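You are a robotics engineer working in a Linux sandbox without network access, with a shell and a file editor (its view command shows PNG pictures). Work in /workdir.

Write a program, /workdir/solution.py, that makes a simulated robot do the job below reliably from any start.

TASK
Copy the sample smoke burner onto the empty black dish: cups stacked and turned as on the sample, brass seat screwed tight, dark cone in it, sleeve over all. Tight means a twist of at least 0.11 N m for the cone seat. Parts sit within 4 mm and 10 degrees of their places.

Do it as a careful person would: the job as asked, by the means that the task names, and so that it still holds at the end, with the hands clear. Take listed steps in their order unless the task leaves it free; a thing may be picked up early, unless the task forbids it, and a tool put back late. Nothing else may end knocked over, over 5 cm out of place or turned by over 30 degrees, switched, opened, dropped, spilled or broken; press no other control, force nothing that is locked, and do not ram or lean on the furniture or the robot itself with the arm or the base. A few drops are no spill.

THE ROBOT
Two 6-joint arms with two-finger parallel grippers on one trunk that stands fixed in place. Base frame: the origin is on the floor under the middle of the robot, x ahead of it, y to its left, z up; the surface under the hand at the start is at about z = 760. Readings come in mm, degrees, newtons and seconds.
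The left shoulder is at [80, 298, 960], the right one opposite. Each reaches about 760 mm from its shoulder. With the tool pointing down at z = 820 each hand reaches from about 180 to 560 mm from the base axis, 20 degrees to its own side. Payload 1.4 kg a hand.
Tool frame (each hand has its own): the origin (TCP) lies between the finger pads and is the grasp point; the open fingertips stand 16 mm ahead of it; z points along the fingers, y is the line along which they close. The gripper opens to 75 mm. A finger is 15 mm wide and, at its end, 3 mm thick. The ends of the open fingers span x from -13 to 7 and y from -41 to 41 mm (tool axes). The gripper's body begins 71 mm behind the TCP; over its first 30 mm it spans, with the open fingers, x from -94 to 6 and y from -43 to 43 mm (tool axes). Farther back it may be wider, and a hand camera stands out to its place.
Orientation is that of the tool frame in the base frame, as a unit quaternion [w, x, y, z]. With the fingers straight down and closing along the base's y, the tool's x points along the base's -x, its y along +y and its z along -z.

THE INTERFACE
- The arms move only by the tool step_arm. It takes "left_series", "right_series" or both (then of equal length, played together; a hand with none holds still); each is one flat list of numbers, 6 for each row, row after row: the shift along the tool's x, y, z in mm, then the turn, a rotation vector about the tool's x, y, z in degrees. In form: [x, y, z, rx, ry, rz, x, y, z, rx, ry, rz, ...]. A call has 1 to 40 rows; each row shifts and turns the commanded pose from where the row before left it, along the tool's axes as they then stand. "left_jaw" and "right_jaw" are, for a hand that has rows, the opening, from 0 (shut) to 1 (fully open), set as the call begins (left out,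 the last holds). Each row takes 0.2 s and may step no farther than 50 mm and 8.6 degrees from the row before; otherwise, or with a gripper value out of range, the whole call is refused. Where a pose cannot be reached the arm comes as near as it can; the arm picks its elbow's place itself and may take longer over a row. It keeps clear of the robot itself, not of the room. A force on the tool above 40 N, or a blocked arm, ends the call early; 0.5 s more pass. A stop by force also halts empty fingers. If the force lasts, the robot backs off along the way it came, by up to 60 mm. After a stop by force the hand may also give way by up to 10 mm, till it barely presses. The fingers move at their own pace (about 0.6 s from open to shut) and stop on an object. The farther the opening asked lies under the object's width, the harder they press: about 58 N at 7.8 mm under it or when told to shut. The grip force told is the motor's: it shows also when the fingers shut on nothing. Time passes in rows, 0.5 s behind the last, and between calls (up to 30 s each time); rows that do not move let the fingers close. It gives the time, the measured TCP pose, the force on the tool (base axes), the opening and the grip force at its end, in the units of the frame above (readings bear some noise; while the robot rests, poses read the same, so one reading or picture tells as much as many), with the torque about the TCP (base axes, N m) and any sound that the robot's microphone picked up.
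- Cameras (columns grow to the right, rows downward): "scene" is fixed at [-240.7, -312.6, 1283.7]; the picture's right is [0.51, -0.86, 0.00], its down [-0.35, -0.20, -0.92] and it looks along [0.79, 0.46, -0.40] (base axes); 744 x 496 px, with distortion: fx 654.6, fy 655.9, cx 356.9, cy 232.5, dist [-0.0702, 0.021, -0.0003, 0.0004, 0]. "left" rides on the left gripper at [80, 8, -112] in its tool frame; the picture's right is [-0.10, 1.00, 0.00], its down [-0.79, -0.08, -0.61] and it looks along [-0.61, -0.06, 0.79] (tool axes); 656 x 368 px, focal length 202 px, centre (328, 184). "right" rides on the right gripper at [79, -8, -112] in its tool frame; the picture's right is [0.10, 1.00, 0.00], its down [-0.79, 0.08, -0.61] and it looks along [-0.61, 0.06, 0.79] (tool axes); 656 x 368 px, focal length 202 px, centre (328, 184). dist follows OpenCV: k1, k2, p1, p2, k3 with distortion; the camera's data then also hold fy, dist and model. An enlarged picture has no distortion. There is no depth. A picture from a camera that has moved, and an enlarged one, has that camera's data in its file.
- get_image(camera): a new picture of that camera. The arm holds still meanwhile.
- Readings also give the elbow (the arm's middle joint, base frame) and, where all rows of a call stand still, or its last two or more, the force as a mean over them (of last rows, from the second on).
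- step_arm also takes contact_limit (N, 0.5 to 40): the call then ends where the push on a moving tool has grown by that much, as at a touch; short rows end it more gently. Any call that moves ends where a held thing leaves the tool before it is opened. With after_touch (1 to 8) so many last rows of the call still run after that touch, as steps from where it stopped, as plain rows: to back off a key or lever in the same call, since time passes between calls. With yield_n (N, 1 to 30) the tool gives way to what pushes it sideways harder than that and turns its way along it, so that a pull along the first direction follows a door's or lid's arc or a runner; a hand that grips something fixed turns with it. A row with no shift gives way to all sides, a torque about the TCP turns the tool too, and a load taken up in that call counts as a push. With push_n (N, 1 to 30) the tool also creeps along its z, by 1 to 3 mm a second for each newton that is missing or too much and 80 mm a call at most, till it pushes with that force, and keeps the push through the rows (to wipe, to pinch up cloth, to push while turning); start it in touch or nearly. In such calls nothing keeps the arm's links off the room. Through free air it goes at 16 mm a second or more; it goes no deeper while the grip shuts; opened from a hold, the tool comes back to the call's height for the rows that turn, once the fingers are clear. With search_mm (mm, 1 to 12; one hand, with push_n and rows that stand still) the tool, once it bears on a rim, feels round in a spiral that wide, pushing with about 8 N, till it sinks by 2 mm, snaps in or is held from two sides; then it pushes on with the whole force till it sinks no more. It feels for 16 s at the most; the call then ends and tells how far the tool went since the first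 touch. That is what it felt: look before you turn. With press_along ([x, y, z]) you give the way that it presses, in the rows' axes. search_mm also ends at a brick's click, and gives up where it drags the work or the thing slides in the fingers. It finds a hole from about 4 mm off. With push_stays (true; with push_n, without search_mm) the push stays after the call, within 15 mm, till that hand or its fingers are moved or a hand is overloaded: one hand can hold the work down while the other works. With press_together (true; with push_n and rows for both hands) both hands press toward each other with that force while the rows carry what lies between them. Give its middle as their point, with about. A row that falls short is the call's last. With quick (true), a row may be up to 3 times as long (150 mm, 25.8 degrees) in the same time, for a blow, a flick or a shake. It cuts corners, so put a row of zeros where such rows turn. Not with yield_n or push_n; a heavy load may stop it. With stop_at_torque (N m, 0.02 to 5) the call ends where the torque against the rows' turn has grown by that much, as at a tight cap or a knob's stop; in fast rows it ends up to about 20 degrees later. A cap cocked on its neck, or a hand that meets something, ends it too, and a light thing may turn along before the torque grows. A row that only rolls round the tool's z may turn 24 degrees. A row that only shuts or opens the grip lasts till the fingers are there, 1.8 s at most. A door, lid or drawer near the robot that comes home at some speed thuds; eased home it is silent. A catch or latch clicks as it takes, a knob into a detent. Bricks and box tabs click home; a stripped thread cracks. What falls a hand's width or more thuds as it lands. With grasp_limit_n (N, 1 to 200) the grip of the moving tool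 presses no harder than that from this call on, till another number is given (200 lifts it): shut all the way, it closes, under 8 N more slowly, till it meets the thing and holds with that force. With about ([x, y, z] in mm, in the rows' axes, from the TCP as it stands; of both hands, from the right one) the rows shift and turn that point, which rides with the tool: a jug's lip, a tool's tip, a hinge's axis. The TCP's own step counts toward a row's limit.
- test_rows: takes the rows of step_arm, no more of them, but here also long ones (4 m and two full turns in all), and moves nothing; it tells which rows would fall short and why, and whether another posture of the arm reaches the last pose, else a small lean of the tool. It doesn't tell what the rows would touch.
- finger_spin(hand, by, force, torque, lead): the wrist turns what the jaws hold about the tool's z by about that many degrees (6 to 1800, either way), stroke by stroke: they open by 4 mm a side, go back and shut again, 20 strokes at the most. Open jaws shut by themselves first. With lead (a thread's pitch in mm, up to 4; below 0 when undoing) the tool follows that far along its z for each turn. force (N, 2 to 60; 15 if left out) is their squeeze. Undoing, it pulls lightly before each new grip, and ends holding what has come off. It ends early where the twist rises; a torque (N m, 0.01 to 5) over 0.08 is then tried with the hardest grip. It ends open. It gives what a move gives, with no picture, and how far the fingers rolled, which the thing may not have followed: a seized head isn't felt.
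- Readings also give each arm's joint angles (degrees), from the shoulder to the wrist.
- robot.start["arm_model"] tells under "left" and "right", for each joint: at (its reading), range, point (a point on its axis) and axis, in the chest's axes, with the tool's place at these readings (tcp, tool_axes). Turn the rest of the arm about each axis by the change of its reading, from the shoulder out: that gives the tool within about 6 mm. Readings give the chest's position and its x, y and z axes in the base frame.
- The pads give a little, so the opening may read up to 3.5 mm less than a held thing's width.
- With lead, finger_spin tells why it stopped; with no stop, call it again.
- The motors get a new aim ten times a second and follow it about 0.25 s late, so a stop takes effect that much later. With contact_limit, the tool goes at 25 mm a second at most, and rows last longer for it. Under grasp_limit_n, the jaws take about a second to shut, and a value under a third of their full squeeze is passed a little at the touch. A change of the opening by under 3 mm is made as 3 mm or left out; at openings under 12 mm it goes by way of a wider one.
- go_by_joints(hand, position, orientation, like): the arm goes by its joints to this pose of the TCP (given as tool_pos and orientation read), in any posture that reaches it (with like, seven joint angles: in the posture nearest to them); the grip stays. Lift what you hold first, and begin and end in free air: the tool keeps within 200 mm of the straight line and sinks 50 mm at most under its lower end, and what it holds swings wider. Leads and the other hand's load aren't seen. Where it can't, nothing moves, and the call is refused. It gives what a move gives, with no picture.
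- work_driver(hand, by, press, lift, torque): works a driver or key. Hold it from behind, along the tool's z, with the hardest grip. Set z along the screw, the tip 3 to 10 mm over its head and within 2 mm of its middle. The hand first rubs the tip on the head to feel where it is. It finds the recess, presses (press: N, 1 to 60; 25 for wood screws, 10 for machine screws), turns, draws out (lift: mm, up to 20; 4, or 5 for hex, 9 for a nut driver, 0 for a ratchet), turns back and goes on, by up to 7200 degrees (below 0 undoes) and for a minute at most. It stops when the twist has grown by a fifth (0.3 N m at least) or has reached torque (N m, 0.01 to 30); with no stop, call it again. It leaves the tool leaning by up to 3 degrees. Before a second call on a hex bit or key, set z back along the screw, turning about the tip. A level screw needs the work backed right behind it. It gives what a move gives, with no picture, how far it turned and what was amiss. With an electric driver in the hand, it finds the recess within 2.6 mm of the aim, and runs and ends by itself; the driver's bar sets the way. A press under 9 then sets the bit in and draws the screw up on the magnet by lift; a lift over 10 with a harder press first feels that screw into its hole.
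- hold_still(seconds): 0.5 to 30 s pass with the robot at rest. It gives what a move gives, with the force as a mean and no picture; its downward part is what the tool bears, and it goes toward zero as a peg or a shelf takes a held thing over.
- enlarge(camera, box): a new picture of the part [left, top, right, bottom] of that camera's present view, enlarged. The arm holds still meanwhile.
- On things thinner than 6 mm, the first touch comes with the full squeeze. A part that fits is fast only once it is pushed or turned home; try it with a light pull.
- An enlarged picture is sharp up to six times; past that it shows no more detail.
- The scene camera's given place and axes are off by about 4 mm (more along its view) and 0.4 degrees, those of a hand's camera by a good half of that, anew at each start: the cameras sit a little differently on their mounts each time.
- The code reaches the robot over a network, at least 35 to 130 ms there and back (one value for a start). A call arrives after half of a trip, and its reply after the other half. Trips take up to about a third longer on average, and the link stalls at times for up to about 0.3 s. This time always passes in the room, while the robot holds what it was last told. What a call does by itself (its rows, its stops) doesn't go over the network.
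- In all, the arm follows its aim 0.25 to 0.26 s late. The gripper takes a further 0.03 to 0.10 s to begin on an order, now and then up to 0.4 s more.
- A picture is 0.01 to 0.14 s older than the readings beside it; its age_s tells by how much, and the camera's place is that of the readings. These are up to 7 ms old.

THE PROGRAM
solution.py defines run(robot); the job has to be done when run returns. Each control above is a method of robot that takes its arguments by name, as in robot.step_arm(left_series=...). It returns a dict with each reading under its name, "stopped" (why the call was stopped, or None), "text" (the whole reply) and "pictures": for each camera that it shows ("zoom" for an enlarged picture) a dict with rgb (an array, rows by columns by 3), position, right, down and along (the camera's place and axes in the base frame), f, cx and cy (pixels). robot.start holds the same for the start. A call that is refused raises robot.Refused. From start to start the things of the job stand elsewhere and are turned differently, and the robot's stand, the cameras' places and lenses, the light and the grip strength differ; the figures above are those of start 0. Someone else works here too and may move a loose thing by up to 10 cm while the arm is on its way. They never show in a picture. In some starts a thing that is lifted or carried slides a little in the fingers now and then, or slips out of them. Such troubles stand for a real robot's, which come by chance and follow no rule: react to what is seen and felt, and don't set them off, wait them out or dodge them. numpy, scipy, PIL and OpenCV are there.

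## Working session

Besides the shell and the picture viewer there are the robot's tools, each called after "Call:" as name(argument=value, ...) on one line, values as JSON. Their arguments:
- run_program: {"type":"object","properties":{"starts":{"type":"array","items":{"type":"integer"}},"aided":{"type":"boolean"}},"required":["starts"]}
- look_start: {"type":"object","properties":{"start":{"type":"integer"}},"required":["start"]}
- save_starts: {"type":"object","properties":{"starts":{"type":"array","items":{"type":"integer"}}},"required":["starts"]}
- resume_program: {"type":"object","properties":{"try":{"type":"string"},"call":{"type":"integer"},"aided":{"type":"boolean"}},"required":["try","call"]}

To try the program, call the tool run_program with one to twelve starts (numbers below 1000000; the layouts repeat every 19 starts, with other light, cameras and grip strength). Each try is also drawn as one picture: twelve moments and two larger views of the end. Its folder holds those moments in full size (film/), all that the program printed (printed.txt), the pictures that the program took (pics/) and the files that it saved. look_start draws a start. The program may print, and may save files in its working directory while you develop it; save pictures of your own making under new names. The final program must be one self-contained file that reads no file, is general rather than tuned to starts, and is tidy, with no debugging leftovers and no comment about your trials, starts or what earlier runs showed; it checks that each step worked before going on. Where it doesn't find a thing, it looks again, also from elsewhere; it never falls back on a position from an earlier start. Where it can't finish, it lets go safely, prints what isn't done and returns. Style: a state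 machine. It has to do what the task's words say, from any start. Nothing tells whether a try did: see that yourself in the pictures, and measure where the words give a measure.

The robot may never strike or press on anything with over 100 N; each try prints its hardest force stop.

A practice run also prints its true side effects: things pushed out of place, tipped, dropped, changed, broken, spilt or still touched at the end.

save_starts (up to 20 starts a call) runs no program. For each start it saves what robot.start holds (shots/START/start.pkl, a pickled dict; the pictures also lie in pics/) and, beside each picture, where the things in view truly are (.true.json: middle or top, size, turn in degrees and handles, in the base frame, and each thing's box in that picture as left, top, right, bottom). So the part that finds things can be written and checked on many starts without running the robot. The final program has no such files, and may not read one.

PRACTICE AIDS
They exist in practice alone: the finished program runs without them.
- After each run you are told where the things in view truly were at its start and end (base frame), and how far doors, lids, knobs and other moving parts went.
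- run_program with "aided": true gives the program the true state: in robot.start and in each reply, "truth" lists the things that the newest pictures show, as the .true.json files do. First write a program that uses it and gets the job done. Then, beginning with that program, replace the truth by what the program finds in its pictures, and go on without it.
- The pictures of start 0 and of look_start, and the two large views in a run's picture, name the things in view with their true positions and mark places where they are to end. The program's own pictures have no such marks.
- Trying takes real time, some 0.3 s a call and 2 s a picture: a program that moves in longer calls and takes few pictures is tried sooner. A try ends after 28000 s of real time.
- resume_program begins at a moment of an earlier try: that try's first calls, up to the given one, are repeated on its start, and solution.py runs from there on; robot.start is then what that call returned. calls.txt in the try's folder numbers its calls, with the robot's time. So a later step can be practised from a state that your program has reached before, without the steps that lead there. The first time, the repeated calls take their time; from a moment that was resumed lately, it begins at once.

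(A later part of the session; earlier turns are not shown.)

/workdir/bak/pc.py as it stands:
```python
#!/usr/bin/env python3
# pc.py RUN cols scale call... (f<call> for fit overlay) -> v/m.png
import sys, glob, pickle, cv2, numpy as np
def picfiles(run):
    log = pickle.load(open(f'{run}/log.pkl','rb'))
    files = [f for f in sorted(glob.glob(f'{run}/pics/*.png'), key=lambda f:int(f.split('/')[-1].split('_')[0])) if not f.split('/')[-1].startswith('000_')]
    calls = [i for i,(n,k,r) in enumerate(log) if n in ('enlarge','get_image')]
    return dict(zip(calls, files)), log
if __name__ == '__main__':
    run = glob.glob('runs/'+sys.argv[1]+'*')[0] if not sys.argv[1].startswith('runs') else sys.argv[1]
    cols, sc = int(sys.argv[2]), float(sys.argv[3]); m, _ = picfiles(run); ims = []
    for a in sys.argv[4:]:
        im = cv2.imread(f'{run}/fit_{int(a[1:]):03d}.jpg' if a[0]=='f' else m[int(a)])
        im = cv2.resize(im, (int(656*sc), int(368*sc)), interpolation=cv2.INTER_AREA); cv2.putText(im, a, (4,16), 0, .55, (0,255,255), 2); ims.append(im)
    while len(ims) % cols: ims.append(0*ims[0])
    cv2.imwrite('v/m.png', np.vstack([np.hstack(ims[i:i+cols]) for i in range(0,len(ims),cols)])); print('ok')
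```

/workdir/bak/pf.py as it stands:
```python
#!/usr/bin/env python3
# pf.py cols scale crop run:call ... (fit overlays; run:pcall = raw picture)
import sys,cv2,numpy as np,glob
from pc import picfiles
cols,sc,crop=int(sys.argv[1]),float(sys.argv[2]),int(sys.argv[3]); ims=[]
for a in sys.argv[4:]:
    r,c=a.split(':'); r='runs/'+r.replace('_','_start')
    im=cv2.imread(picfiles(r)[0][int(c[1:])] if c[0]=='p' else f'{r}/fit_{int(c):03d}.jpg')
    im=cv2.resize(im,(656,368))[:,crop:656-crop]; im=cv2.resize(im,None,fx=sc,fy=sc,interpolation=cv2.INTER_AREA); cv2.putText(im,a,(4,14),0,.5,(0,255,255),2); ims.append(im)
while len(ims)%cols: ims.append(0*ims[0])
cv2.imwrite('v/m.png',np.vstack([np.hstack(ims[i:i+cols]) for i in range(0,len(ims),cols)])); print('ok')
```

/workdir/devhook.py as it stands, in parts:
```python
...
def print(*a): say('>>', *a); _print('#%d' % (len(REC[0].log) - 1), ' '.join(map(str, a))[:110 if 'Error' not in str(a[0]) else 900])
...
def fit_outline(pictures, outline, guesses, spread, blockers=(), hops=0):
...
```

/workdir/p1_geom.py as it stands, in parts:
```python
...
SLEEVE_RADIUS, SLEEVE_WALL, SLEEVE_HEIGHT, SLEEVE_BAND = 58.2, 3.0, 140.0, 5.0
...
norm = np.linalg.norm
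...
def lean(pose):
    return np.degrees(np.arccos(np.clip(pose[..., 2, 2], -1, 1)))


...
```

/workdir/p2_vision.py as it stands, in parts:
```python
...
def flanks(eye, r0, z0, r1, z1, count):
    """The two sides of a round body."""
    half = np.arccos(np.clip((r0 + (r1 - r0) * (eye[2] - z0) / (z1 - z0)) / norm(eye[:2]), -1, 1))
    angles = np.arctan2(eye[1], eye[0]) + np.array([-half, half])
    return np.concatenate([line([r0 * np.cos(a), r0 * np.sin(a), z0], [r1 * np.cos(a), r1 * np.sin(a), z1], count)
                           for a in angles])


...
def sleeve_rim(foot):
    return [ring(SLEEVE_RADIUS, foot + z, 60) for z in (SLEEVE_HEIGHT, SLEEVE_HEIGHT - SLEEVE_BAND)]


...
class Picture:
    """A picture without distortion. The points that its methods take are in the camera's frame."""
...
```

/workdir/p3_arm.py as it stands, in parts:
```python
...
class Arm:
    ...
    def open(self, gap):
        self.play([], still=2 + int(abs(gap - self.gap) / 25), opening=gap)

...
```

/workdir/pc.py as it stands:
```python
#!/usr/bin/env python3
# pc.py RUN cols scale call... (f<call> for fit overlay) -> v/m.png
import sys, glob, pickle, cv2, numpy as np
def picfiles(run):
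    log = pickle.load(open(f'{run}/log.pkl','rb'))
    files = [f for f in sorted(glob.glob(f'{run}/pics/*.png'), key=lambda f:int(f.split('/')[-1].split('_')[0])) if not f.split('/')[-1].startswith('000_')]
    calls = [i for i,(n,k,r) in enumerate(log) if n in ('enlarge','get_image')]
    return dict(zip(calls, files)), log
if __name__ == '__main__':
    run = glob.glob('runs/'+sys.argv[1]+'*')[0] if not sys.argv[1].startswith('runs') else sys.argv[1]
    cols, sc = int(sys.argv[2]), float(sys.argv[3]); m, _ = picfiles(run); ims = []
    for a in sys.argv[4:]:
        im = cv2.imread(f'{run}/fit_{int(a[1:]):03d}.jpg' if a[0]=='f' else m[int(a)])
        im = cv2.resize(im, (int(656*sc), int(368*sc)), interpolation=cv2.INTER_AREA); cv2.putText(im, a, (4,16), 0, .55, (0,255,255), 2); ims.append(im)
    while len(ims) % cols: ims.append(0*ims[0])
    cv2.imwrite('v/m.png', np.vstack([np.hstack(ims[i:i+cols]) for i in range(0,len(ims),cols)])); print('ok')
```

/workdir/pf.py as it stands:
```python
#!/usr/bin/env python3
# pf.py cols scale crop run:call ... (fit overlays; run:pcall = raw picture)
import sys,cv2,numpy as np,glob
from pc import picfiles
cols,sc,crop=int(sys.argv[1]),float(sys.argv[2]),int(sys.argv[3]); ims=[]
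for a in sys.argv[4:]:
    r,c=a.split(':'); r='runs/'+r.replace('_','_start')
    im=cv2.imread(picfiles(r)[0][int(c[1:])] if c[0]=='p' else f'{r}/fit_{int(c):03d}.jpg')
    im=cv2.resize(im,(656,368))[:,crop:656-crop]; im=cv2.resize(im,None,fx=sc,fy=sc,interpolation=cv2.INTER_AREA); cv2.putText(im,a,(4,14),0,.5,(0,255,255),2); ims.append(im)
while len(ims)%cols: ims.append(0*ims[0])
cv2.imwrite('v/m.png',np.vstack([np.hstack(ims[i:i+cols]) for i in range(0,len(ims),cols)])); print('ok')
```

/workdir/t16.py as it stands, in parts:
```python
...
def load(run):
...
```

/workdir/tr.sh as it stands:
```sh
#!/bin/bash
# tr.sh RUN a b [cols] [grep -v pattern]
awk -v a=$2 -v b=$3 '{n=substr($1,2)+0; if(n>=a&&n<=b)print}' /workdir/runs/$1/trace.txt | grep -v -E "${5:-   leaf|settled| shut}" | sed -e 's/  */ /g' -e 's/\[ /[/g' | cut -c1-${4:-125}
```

```bash
cd /workdir && ./tr.sh 025_start37 185 300 150 '   leaf|settled| shut|scene' | head -90
```

```text
#193 l pink cup OK sup 0.98 n53 col 0.54 d [0.2 -0.1 0.6 -0.4] at [320.8 17.0 781.5] h 86 lean 0.3 held
#193 == stack_cup t 239
#195 !! [] stopped in row 10 (left hand): the held thing left the tool; the commanded pose is now the measured one
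#195 >> stack_cup: the left arm stopped early (stopped in row 10 (left hand): the held thing left the tool; the commanded pose is now the measured one
#195 == recover t 243
#198 == check_part t 247
#199 l dish OK sup 0.99 n107 col 0.18 d [-0.5 -0.7 0.3 -0.0] at [434.3 84.2 760.3] h -10 lean 0.2 
#200 l pink cup NO sup 0.36 n53 col 0.00 d [-4.5 3.4 0.9 0.2] at [430.4 80.3 826.8] h 81 lean 1.8 
#200 inspect pink cup None
#202 l dish OK sup 0.97 n124 col 0.20 d [0.5 1.0 0.5 0.0] at [435.2 85.1 760.5] h -10 lean 0.0 
#203 l dish OK sup 0.99 n122 col 0.20 d [0.0 0.0 0.4 0.0] at [435.1 85.1 760.4] h -10 lean 0.0 
#204 l pink cup NO sup 0.23 n60 col 0.00 d [-3.5 4.7 -2.6 0.1] at [429.9 82.4 823.4] h 81 lean 1.9 
#204 inspect pink cup None
#206 l dish OK sup 1.00 n114 col 0.22 d [-0.7 -0.9 -0.2 -0.0] at [434.2 84.3 759.8] h -10 lean 0.0 
#207 l dish OK sup 0.99 n115 col 0.24 d [0.0 0.0 -0.2 0.0] at [434.3 84.3 759.8] h -10 lean 0.0 
#208 l pink cup NO sup 0.15 n57 col 0.02 d [2.9 3.6 -2.1 0.0] at [431.2 87.8 823.3] h 80 lean 3.9 
#208 inspect pink cup None
#210 l dish OK sup 0.98 n127 col 0.39 d [0.2 -0.3 0.4 0.0] at [434.4 84.0 760.4] h -10 lean 0.2 
#211 l dish OK sup 0.96 n131 col 0.36 d [-0.0 -0.0 0.3 0.0] at [434.4 84.0 760.3] h -10 lean 0.3 
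#212 l pink cup NO sup 0.27 n62 col 0.00 d [1.9 7.0 -2.8 0.6] at [427.9 87.1 823.1] h 81 lean 0.8 
#212 inspect pink cup None
#212 >> check_part: the pink cup is not on the dish
#212 == recover t 259
#214 == search t 262
#225 examine pink cup [368.5 -6.0 770.0] False [434.5 84.0 825.9] lean 0 
#229 examine pink cup [400.5 160.0 770.0] False [434.5 84.0 825.9] lean 0 
#233 examine pink cup [436.5 154.0 770.0] False [434.5 84.0 825.9] lean 0 
#239 examine pink cup [392.5 -66.0 770.0] False [434.5 84.0 825.9] lean 0 
#242 examine pink cup [538.5 206.0 770.0] False [434.5 84.0 825.9] lean 0 
#246 examine pink cup [504.5 154.0 770.0] False [434.5 84.0 825.9] lean 0 
#250 examine pink cup [466.5 -66.0 770.0] False [434.5 84.0 825.9] lean 0 
#258 examine pink cup [394.5 -194.0 770.0] False [434.5 84.0 825.9] lean 0 
#262 l pink cup NO sup 0.00 n0 col 0.00 d [0.0 -0.0 0.0 -0.0] at [434.5 84.0 760.0] h 80 lean 0.0 
#263 cand pink cup [(372, -12), (356, 2), (394, -378), (392, -274)]
#264 l pink cup NO sup 0.26 n82 col 0.69 d [8.9 -2.5 -2.2 -28.9] at [375.9 -3.6 757.8] h 52 lean 0.2 
#265 l pink cup NO sup 0.35 n82 col 0.25 d [4.8 6.3 -2.3 -32.1] at [350.6 7.8 757.7] h 48 lean 0.2 
#266 l pink cup NO sup 0.30 n82 col 0.71 d [0.0 -0.7 0.2 -10.2] at [394.7 -378.1 760.2] h 70 lean 0.1 
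#268 l pink cup NO sup 0.00 n0 col 0.00 d [0.0 -0.0 0.0 -0.0] at [434.5 84.0 760.0] h 80 lean 0.0 
#269 cand pink cup [(374, -12), (458, -274), (488, -232), (524, -212)]
#270 l pink cup NO sup 0.34 n80 col 0.54 d [-6.4 4.5 1.1 -16.9] at [368.5 -17.6 761.1] h 63 lean 0.4 
#271 l pink cup NO sup 0.23 n82 col 0.68 d [0.7 -0.9 0.6 20.8] at [459.0 -273.5 760.6] h 101 lean 0.2 
#272 l pink cup NO sup 0.15 n82 col 0.67 d [-6.3 4.8 1.3 -35.9] at [482.3 -237.4 761.3] h 45 lean 0.2 
#274 l pink cup NO sup 0.00 n0 col 0.00 d [0.0 0.0 0.0 0.0] at [434.5 84.0 760.0] h 80 lean 0.0 
#275 cand pink cup [(352, 4), (378, -4), (412, 200), (544, 0)]
#276 l pink cup NO sup 0.25 n82 col 1.00 d [1.4 -2.9 -0.0 -29.9] at [355.1 4.9 760.0] h 50 lean 0.1 
#277 l pink cup NO sup 0.37 n82 col 0.20 d [8.1 -1.6 -4.9 25.2] at [380.9 3.7 755.1] h 106 lean 0.2 
#278 l pink cup NO sup 0.18 n82 col 0.27 d [1.5 -0.6 -0.3 5.7] at [412.9 201.4 759.7] h 86 lean 0.1 
#280 cand pink cup [(292, -238)]
#281 l pink cup NO sup 0.12 n82 col 0.03 d [1.1 -8.8 2.5 27.6] at [300.9 -238.3 762.5] h 108 lean 0.1 
#282 cand pink cup [(522, -284), (384, -284), (390, -98), (386, -376)]
#283 l pink cup NO sup 0.23 n82 col 0.60 d [7.0 -4.4 0.3 -9.8] at [527.5 -277.8 760.3] h 71 lean 0.2 
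#284 l pink cup NO sup 0.18 n82 col 0.64 d [-2.5 5.6 -1.6 -34.9] at [378.0 -285.6 758.4] h 46 lean 0.2 
#285 l pink cup NO sup 0.29 n82 col 0.49 d [-4.4 5.9 -1.0 -31.2] at [383.5 -101.4 759.0] h 49 lean 0.2 
#286 cand pink cup [(372, -10), (392, 24), (400, 164), (398, 194)]
#287 l pink cup NO sup 0.32 n80 col 0.35 d [-3.2 9.2 -4.8 -12.4] at [362.4 -11.6 755.2] h 68 lean 0.1 
#288 l pink cup NO sup 0.25 n82 col 0.56 d [2.6 1.6 -1.2 -29.4] at [390.9 26.8 758.8] h 51 lean 0.1 
#289 l pink cup NO sup 0.29 n82 col 0.31 d [-6.5 -5.6 0.5 25.8] at [404.5 156.7 760.5] h 106 lean 0.3 
#290 cand pink cup [(372, -10), (524, -280), (386, -102), (394, 20)]
#291 l pink cup NO sup 0.31 n82 col 0.41 d [-2.9 9.3 -2.7 -10.1] at [362.3 -11.3 757.3] h 70 lean 0.1 
#292 l pink cup NO sup 0.25 n82 col 0.60 d [3.3 -2.5 0.8 -10.6] at [527.0 -277.2 760.8] h 70 lean 0.2 
#293 l pink cup NO sup 0.26 n82 col 0.69 d [0.4 -2.1 0.6 -2.3] at [388.1 -102.0 760.6] h 78 lean 0.1 
#294 cand pink cup [(400, 194)]
#295 l pink cup NO sup 0.25 n82 col 0.54 d [1.6 3.9 -1.4 7.9] at [396.4 196.2 758.6] h 88 lean 0.0 
#296 cand pink cup [(398, 194)]
#297 l pink cup NO sup 0.24 n82 col 0.49 d [0.5 2.3 -0.3 -8.1] at [395.9 194.8 759.7] h 72 lean 0.0 
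#299 cand pink cup [(502, -234), (390, -106), (514, -210), (500, -262)]
#300 l pink cup NO sup 0.25 n82 col 0.70 d [5.3 -1.2 0.6 -6.8] at [504.1 -229.0 760.6] h 74 lean 0.5 
```

```bash
cd /workdir && cat p2c_fallen.py && grep -E "examine|fit_fallen|righting|spot|>>|== (pick|set_a|fetch)" runs/025_start37/trace.txt | awk '{n=substr($1,2)+0; if(n>=212&&n<=1300)print}' | sed -e 's/  */ /g' -e 's/\[ /[/g' | grep -v "False" | cut -c1-120; python3 -c "
from pc import picfiles
print([c for c in picfiles('runs/025_start37')[0] if 213<c<230])"
```

```text
# ---------------------------------------------------------------------------------------------------
# Parts that have fallen and may lie any way up
# ---------------------------------------------------------------------------------------------------

@cache
def bodies(name):
    """Points on each of the convex bodies that make up a small part."""
    if name in LEAVES:
        offset, radius = LEAVES[name]
        leaf = [(0.68 * radius, 0), (0.88 * radius, 4), (radius, LEAF_HEIGHT)]
        return [round_body([(HUB_RADIUS, 0), (HUB_RADIUS, HUB_HEIGHT)], 36), round_body(leaf, 36, offset)]
    if name == "seat":
        return [round_body([(SEAT_RADIUS, SEAT_NECK), (SEAT_RADIUS, SEAT_HEIGHT)], 36),
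                round_body([(NECK_RADIUS, 0), (NECK_RADIUS, SEAT_NECK)], 36)]
    return [round_body(CONE_PROFILE, 36)]


def middle_of(name):
    return np.mean([body.mean(0) for body in bodies(name)], 0) if name != "cone" else np.array([0, 0, 12.0])


def underside(name, pose):
    """The height of a part's lowest point."""
    return carry(pose, np.concatenate(bodies(name)))[..., 2].min(-1)


def fallen_outline(name, eye):
    """A small part's outline from any side."""
    if name == "cone":
        return cone_outline(eye)
    above = bool(eye[2] > 12)
    if name == "seat":
        face = [ring(SEAT_RADIUS, SEAT_HEIGHT, 53), ring(SEAT_INNER, SEAT_HEIGHT, 41)]
        face = face + [facing(ring(SEAT_INNER, SEAT_FLOOR, 31), eye, -0.5)] if above else face[:1] + [ring(3.2, 0, 16)]
        pieces = np.concatenate([*face, ring(SEAT_RADIUS, SEAT_NECK, 53), ring(NECK_RADIUS, 0, 33),
                                 flanks(eye, SEAT_RADIUS, SEAT_NECK, SEAT_RADIUS, SEAT_HEIGHT, 6),
                                 flanks(eye, NECK_RADIUS, 0, NECK_RADIUS, SEAT_NECK, 4)])
        recess = (pieces[:, 0, 2] == SEAT_FLOOR) & (norm(pieces[:, 0, :2], axis=1) < SEAT_INNER + 1)
        hidden = (hidden_by(pieces[:, 0], eye, SEAT_RADIUS - 0.3, SEAT_NECK + 0.3, SEAT_HEIGHT - 0.3)
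                  | hidden_by(pieces[:, 0], eye, NECK_RADIUS - 0.3, 0.3, SEAT_NECK))
        return pieces[~hidden | recess & (eye[2] > 0.3 * norm(eye))]
    offset, radius = LEAVES[name]
    hub = np.concatenate([ring(HUB_RADIUS, 0, 36), ring(HUB_RADIUS, HUB_HEIGHT, 36),
                          *(square_sides(HOLE_HALF, HUB_HEIGHT, 5) if above else square_sides(HOLE_MOUTH, 0, 6)),
                          flanks(eye, HUB_RADIUS, 0, HUB_RADIUS, HUB_HEIGHT, 12)])
    hub = hub[~hidden_by(hub[:, 0] - [offset, 0, 0], eye - [offset, 0, 0], 0.9 * radius, 0, LEAF_HEIGHT)]
    leaf = [silhouette(bodies(name)[1], eye, 30)] + above * [facing(ring(radius, LEAF_HEIGHT, 20), eye) + [offset, 0, 0]]
    return unless_behind(np.concatenate([hub, *leaf]), eye, HUB_RADIUS - 0.3, 0.3, HUB_HEIGHT - 0.3)


def tumbles(name):
    """Turns that lay a part every way up."""
    return np.array([spin(Z, yaw) @ spin(Y, tip) @ spin(Z, roll) for tip in range(0, 181, 18)
                     for yaw in np.linspace(0, 360, 1 + int(16 * np.sin(np.radians(tip))), endpoint=False)
                     for roll in (range(0, 360, 30) if name in LEAVES else [0])])


def colour_map(rgb, name, around):
    """How well each pixel fits the part's colour, unless that colour is common among the pixels around."""
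    cells = np.ravel_multi_index(np.moveaxis(cv2.GaussianBlur(rgb, (0, 0), 0.7) // 16, -1, 0), (16, 16, 16))
    counts = np.bincount(cells[around], minlength=16 ** 3).reshape(16, 16, 16)
    common = gaussian_filter(counts / (counts.sum() + 1), 0.6).ravel()[cells]
    return likeness(rgb, {"seat": "brass", "cone": "lit brown"}.get(name, name)) / (1 + (common / 0.004) ** 2)


def colour_spots(picture, camera, name, area):
    """The points in the area (two corners) at which the picture shows a patch of the part's colour and size."""
    step, size = 2.0, np.ptp(np.concatenate(bodies(name)), axis=0).mean()
    points = shift(*np.meshgrid(*(np.arange(low, high, step) for low, high in zip(*area))), TABLE + 10)[..., :3, 3]
    pixels = picture.project(carry(inv(camera), points))
    shown = picture.shows(pixels)
    colours = colour_map(picture.sample(picture.rgb, pixels), name, shown) * shown
    scores = gaussian_filter(colours, 0.25 * size / step) - gaussian_filter(colours, 0.8 * size / step)
    peaks = (scores >= cv2.dilate(scores, np.ones((21, 21)))) & (scores > 0.08)
    return points[peaks][np.argsort(-scores[peaks])]


class FallenView:
    """A picture of a part that lies near a point. Poses are in the base frame."""

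    def __init__(self, picture, camera, name, point, floor):
        self.camera, self.name, self.floor = camera, name, floor
        seen = carry(inv(camera), [point])[0]
        self.sharp, self.small = (picture.shrunk(detail * seen[2] / picture.focal) for detail in (2.8, 1.3))
        shown, centre = self.small.covered == 0, self.small.project(seen)
        pixels = np.dstack(np.indices(shown.shape)[::-1])
        reach = 0.7 * np.ptp(np.concatenate(bodies(name)), axis=0).max() * self.small.focal / seen[2]
        colours = colour_map(self.small.rgb, name, shown & (norm(pixels - centre, axis=2) > 1.1 * reach)) * shown
        for _ in range(5):
            self.patch = colours * (norm(pixels - centre, axis=2) < reach)
            centre = np.average(pixels, (0, 1), np.dstack(2 * [self.patch ** 3 + 1e-9]))
        poses, ray = tumbles(name) @ shift(*-middle_of(name)), camera[:3, :3] @ self.small.ray(centre)
        spots = camera[:3, 3] + ray * ((floor - underside(name, poses) - camera[2, 3]) / ray[2])[:, None]
        guesses = sorted(shift(*spots.T) @ poses, key=self.overlap, reverse=True)[:150]
        self.fits, axes = [], [X, Z] if name in LEAVES else [Z]
        for merit, pose in sorted((self.fit(guess, 5, 15) for guess in guesses), key=lambda fit: -fit[0]):
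            if all(norm((pose - other)[:3, axes]) > 0.15 for _, other in self.fits):
                self.fits.append((merit, pose))

    def overlap(self, pose):
        """How well the part's shape covers the patch of its colour and no more."""
        shape = Picture(self.small.rgb, self.small.focal, self.small.centre)
        for body in bodies(self.name):
            shape.cover(carry(inv(self.camera) @ pose, body))
        inside = (shape.covered > 0) & (self.small.covered == 0)
        both = self.patch[inside].sum()
        return both / (inside.sum() + self.patch.sum() - both + 1e-9)

    def fit(self, guess, shifted, turned):
        """The merit and the pose of the best fit about so many mm and degrees from the guess."""
        seen, spread = inv(self.camera) @ guess, 3 * [shifted] + 3 * [turned]
        outline = partial(fallen_outline, self.name)
        rough = refine([self.small], outline, seen, seen, spread, (), (5, 4, 3, 2))
        fit = refine([self.sharp], outline, rough.pose, seen, spread, (), (4, 3, 2, 2))
        pose = self.camera @ fit.pose
        resting = np.exp(-((underside(self.name, pose) - self.floor) / 20) ** 2)
        return fit.support * np.sqrt(self.overlap(pose)) * resting, pose


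def fit_fallen(views):
    """The merit and the pose that suit several views best."""
    poses = []
    for _, pose in (fit for view in views for fit in view.fits[:8]):
        for _ in range(3):
            poses.append(pose)
            for view in views:
                pose = view.fit(pose, 2, 4)[1]
    merits = [np.mean([view.fit(pose, 1, 0.7)[0] for view in views]) for pose in poses]
    return max(merits), poses[np.argmax(merits)]
#212 >> check_part: the pink cup is not on the dish
#438 >> search: cannot find the pink cup
#471 fit_fallen 0.51 lean 90 low -1 [0.54, 0.34, 0.28]
#475 fit_fallen 0.54 lean 91 low 1 [0.54, 0.35, 0.34]
#479 fit_fallen 0.51 lean 90 low -0 [0.54, 0.38, 0.35]
#479 examine pink cup [376.5 -12.0 770.0] True [380.3 0.1 772.9] lean 90 lying
#479 == pick_up t 572
#479 >> pick_up: no hand can get at the fallen pink cup
#718 >> search: cannot find the pink cup
#955 >> search: cannot find the pink cup
#1191 >> search: cannot find the pink cup
#1210 fit_fallen 0.49 lean 91 low -1 [0.52, 0.29, 0.25]
#1214 fit_fallen 0.53 lean 90 low -1 [0.52, 0.4, 0.29]
#1218 fit_fallen 0.53 lean 90 low 0 [0.52, 0.46, 0.4]
#1218 examine pink cup [374.3 -11.9 770.0] True [381.0 -0.4 772.8] lean 90 lying
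#1218 == pick_up t 1343
#1218 >> pick_up: no hand can get at the fallen pink cup
#1236 fit_fallen 0.51 lean 90 low -1 [0.53, 0.29, 0.27]
#1240 fit_fallen 0.54 lean 90 low 0 [0.53, 0.33, 0.29]
#1244 fit_fallen 0.53 lean 90 low 0 [0.53, 0.52, 0.33]
#1244 examine pink cup [369.0 -2.4 770.0] True [380.6 -0.1 772.9] lean 90 lying
#1244 == pick_up t 1395
#1244 righting right rel 60 tool 34
#1262 == set_aside t 1424
#1262 spot [304.5 -126.0 764.9] h 19 lean 20
#1294 fit_fallen 0.62 lean 0 low 1 [0.7, 0.58, 0.57]
#1295 examine pink cup [321.1 -99.7 770.0] True [300.3 -104.6 760.8] lean 0 
#1295 == fetch t 1471
[216, 218, 220, 221, 222, 224, 225, 226, 229]
```

```bash
cd /workdir && python3 pf.py 3 0.7 0 025_37:p216 025_37:p218 025_37:p220 025_37:p222 025_37:p224 025_37:p225
```

```text
ok
```

View /workdir/v/m.png

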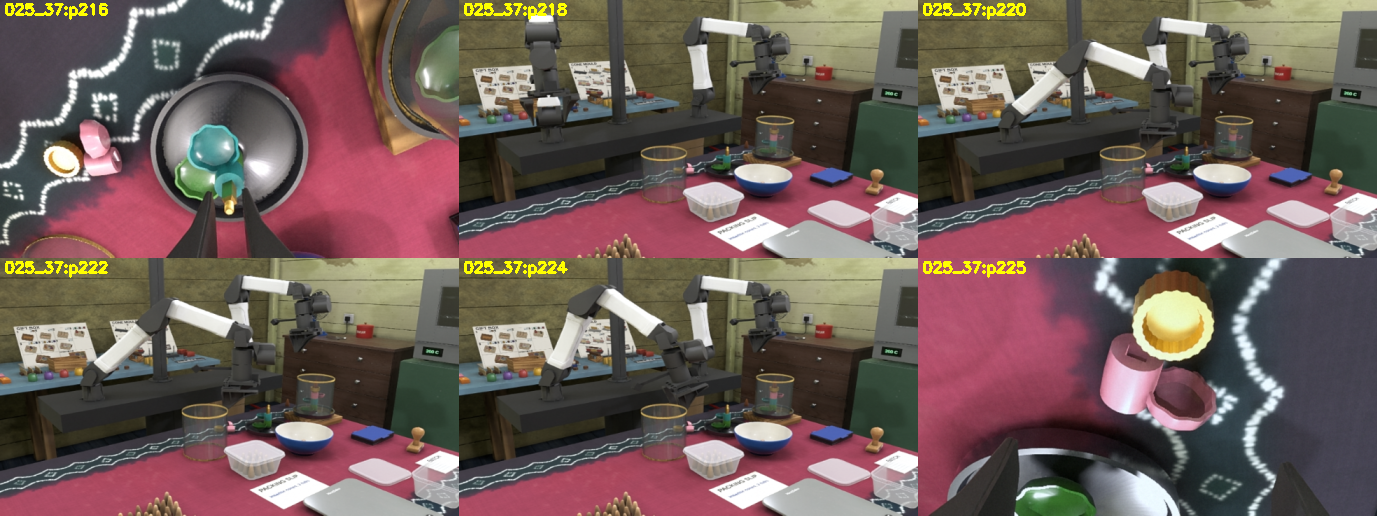

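```bash
cd /workdir && ./tr.sh 025_start32 648 662 150 | head -8; ./tr.sh 025_start29 560 575 150 | head -8; python3 - <<'E'
import pickle,numpy as np
L=pickle.load(open('runs/025_start33/log.pkl','rb'))
print([(i,[int(v) for v in r['left_tool_pos']],[int(v) for v in r['right_tool_pos']]) for i,(n,k,r) in enumerate(L) if 60<i<83 and n=='step_arm'])
E
python3 pf.py 2 1 0 025_29:554 025_32:641
```

```text
#648 >> retake: the sleeve did not sit well
#648 == recover t 897
#652 == lower_sleeve t 909
#654 watch True [284.6 168.0 1043.6] yaws -33 70
#655 l dish OK sup 0.96 n103 col 0.15 d [-0.9 -1.2 0.2 0.0] at [450.8 49.8 760.2] h -0 lean 0.0 
#656 l sleeve OK sup 0.92 n122 col 0.32 d [1.3 -1.1 -1.0 0.0] at [449.9 53.4 921.4] h 40 lean 0.9 
#658 l sleeve OK sup 0.90 n144 col 0.58 d [-0.6 2.0 -0.3 0.0] at [448.8 52.2 915.8] h 40 lean 0.1 
#658 miss@154 [-0.1 3.2 1.8 -0.1 -0.1 0.1]
#560 >> retake: the sleeve did not sit well
#560 == recover t 806
#564 == lower_sleeve t 817
#566 watch True [255.9 135.2 1040.3] yaws -42 49
#568 l dish OK sup 0.99 n104 col 0.14 d [-0.6 -0.9 0.1 -0.0] at [404.2 -4.7 760.1] h 0 lean 0.2 
#569 l sleeve OK sup 0.87 n98 col 0.00 d [-1.1 -0.2 1.5 0.0] at [403.1 -3.1 922.7] h 30 lean 0.7 
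#571 l sleeve OK sup 0.85 n106 col 0.00 d [-1.0 2.5 0.1 0.0] at [402.1 -3.3 915.5] h 30 lean 0.3 
#571 miss@154 [-1.2 2.2 1.8 0.2 0.2 -0.2]
[(68, [272, 385, 1002], [272, -372, 999]), (69, [394, 208, 988], [272, -372, 999]), (72, [321, 167, 974], [272, -372, 998]), (75, [329, 112, 989], [272, -372, 998]), (78, [340, -23, 913], [272, -372, 998])]
ok
```

View /workdir/v/m.png

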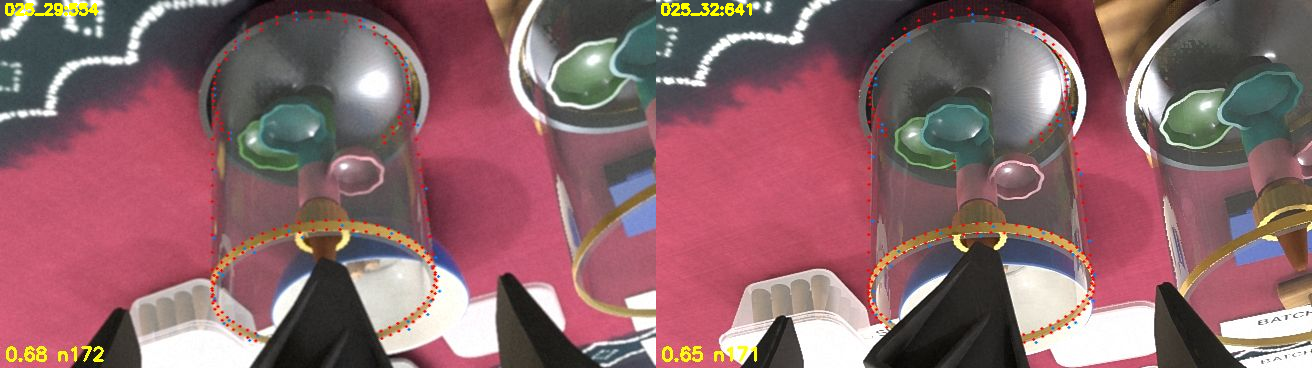

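```bash
cd /workdir && cat > t37.py <<'E'
from lib import *
import sys,time
np.set_printoptions(precision=1, suppress=True, linewidth=200)
def top(eye): return np.concatenate([*sleeve_rim(0), flanks(eye, SLEEVE_RADIUS, 30, SLEEVE_RADIUS, SLEEVE_HEIGHT - 10, 16)])
for run in sorted(glob.glob('runs/025*'))+['runs/024_start9']:
    ARGS=pickle.load(open(f'{run}/args.pkl','rb')); FITS,_=pickle.load(open(f'{run}/fits.pkl','rb'))
    out=[]; dish=None
    for call,hand,name,ok,sup,col,cam,pose,load in FITS:
        if name=='dish' and ok: dish=cam@pose
        if name!='sleeve' or call not in ARGS or call<400: continue
        ims,_,guesses,spread,blockers,hops=ARGS[call]
        g=cam@guesses[0]
        if norm((g-dish)[:3,3])>19: continue
        pics=[Picture(cv2.imdecode(j,1),f,c,cv2.imdecode(m,0)) for j,f,c,m in ims]
        ins=spread[5]==3
        f2=fit_outline(pics,top,guesses,[3,3,3,1,1,1] if ins else spread,blockers,0)
        a,b=cam@pose,cam@f2.pose
        print(run[5:],call,'I' if ins else 'w','%.2f>%.2f'%(sup,f2.support),(a-dish)[:3,3],'%.1f'%lean(a),(b-dish)[:3,3],'%.1f'%lean(b),'guess',(g-dish)[:3,3])
E
python3 t37.py
```

```text
025_start27 637 w 0.71>0.85 [-0.4  0.6 12.2] 0.2 [-0.4  1.5 12.3] 0.3 guess [ 0.4 -0.1 12.1]
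025_start27 645 I 0.75>0.84 [ 0.3 -1.2  5.7] 0.4 [-1.  -0.2  6.2] 0.2 guess [-0.1  0.1  7.9]
025_start28 553 w 0.59>0.65 [-0.8 -0.  12.7] 0.5 [ 8.8 -0.4  7.8] 0.4 guess [ 0.7 -0.6 12.8]
025_start28 559 I 0.58>0.64 [-3.3  0.1  7. ] 0.6 [-0.5 -0.4  6. ] 0.3 guess [ 0.  -0.2  7.9]
025_start28 564 I 0.74>0.80 [-1.2 -1.2  6.6] 0.1 [ 1.4 -1.9  5.4] 0.5 guess [-0.  0.  8.]
025_start29 547 w 0.67>0.75 [-1.5 -0.9 13.5] 0.3 [-1.  -0.6 13. ] 0.2 guess [-1.2 -0.9 13.2]
025_start29 549 w 0.67>0.78 [ 0.4 -0.9 12. ] 0.2 [-0.  -0.9 12.1] 0.2 guess [-0.9 -0.8 12.8]
025_start29 554 I 0.68>0.72 [ 1.9 -3.   5. ] 0.8 [ 1.  -2.4  5.2] 0.6 guess [-0.1 -0.2  7.9]
025_start29 593 w 0.72>0.87 [ 0.   0.2 13.6] 0.1 [ 6.2 -3.5  9.9] 0.7 guess [ 0.2 -0.1 13.2]
025_start29 600 I 0.62>0.70 [ 0.6 -2.1  5.7] 0.7 [ 0.1 -0.4  5.6] 0.7 guess [-0.  0.  8.]
025_start30 565 w 0.88>0.88 [ 0.6  0.8 14. ] 0.4 [ 0.4  0.8 14.1] 0.3 guess [ 0.6  0.2 14. ]
025_start30 570 I 0.78>0.87 [-1.  -1.5  6.3] 0.2 [-1.2 -1.5  6.4] 0.2 guess [0.1 0.  7.9]
025_start31 605 w 0.77>0.85 [-0.1  1.2 13.1] 0.2 [ 7.  -3.   8.7] 0.4 guess [ 1.1 -0.4 12.6]
025_start31 607 w 0.75>0.85 [ 0.2  0.7 12.5] 0.1 [ 7.4 -3.2  8.1] 0.5 guess [ 0.3  0.7 12.7]
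025_start31 613 I 0.71>0.82 [ 0.2 -2.   5.5] 0.4 [-0.3 -1.4  5.8] 0.4 guess [ 0.1 -0.2  7.8]
025_start32 635 w 0.79>0.92 [ 0.6  0.6 11.6] 0.3 [ 1.1  0.2 11.4] 0.3 guess [ 0.  -0.2 11.8]
025_start32 641 I 0.65>0.85 [-4.1 -0.5  7.7] 0.4 [ 1.2 -1.2  5.2] 0.3 guess [ 0.1 -0.1  7.9]
025_start32 675 w 0.75>0.91 [ 0.2  0.2 12.4] 0.2 [-0.3  0.1 12.6] 0.0 guess [ 0.5 -0.8 12.7]
025_start32 680 I 0.76>0.90 [ 0.6 -1.8  5.6] 0.2 [ 0.1 -1.6  5.9] 0.2 guess [ 0.1 -0.   8. ]
025_start33 565 w 0.82>0.89 [-0.2  1.5 13.6] 0.2 [ 0.2  1.7 13.4] 0.4 guess [ 0.2  0.9 14.1]
025_start33 571 I 0.79>0.86 [-1.  -0.9  6.4] 0.2 [-0.7 -2.7  6.1] 0.5 guess [0.1 0.1 7.9]
025_start34 595 w 0.87>0.89 [-0.4  0.2 13.1] 0.2 [-0.3  0.4 13.1] 0.2 guess [-0.  -0.4 12.8]
025_start34 601 I 0.82>0.92 [-0.4 -1.5  6.1] 0.0 [-0.4 -1.4  6.1] 0.0 guess [-0.   0.1  7.9]
025_start35 558 w 0.68>0.84 [-0.2 -1.2 12.1] 0.3 [-0.  -1.1 11.9] 0.4 guess [-0.9 -0.2 12.7]
025_start35 565 I 0.69>0.87 [-0.8 -0.4  6.2] 0.3 [ 0.9 -2.   6.2] 0.4 guess [-0.1 -0.1  8. ]
025_start36 615 w 0.75>0.85 [-1.  -0.5 13.2] 0.5 [ 0.3 -1.3 12.7] 0.6 guess [-0.5 -0.7 13.3]
025_start36 620 w 0.72>0.85 [-0.2  0.1  8.7] 0.5 [ 0.5 -0.8  8.4] 0.8 guess [ 0.6 -0.5 12.6]
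025_start36 628 I 0.78>0.87 [ 0.7 -1.1  5.7] 0.4 [-0.1 -1.2  6. ] 0.1 guess [ 0.  -0.1  8. ]
025_start37 1689 w 0.80>0.87 [-0.8  1.3 13.3] 0.1 [-0.1  0.9 13.1] 0.2 guess [-0.3  0.  12.8]
025_start37 1691 w 0.78>0.88 [-0.4  1.4 12.7] 0.2 [-0.4  1.4 12.7] 0.2 guess [ 0.   1.  13.1]
025_start37 1697 I 0.77>0.84 [-0.3 -1.4  6.1] 0.1 [-0.4 -1.6  6. ] 0.2 guess [0.  0.1 7.9]
025_start38 600 w 0.78>0.88 [-0.1  1.8 14.3] 0.5 [-0.   1.8 14.3] 0.5 guess [ 0.7  0.8 13.5]
025_start38 602 w 0.74>0.87 [ 1.3 -0.9 11.3] 0.3 [ 0.4  0.5 11.9] 0.1 guess [ 0.7 -0.2 12.5]
025_start38 609 w 0.80>0.92 [-0.1  0.5 13.2] 0.3 [-0.4  0.6 13.4] 0.3 guess [ 1.1 -1.4 13.5]
025_start38 617 I 0.75>0.91 [-0.7  0.6  6.1] 0.3 [ 0.5 -0.4  5.5] 0.4 guess [0.  0.1 7.8]
024_start9 631 w 0.58>0.64 [-1.5  0.7 14.7] 0.1 [ 4.3 -3.3 12.6] 1.3 guess [-0.   0.2 13.9]
024_start9 632 w 0.54>0.75 [-2.   1.2 15.2] 0.1 [15.2 -2.1  7.1] 1.6 guess [-0.   0.2 13.9]
```

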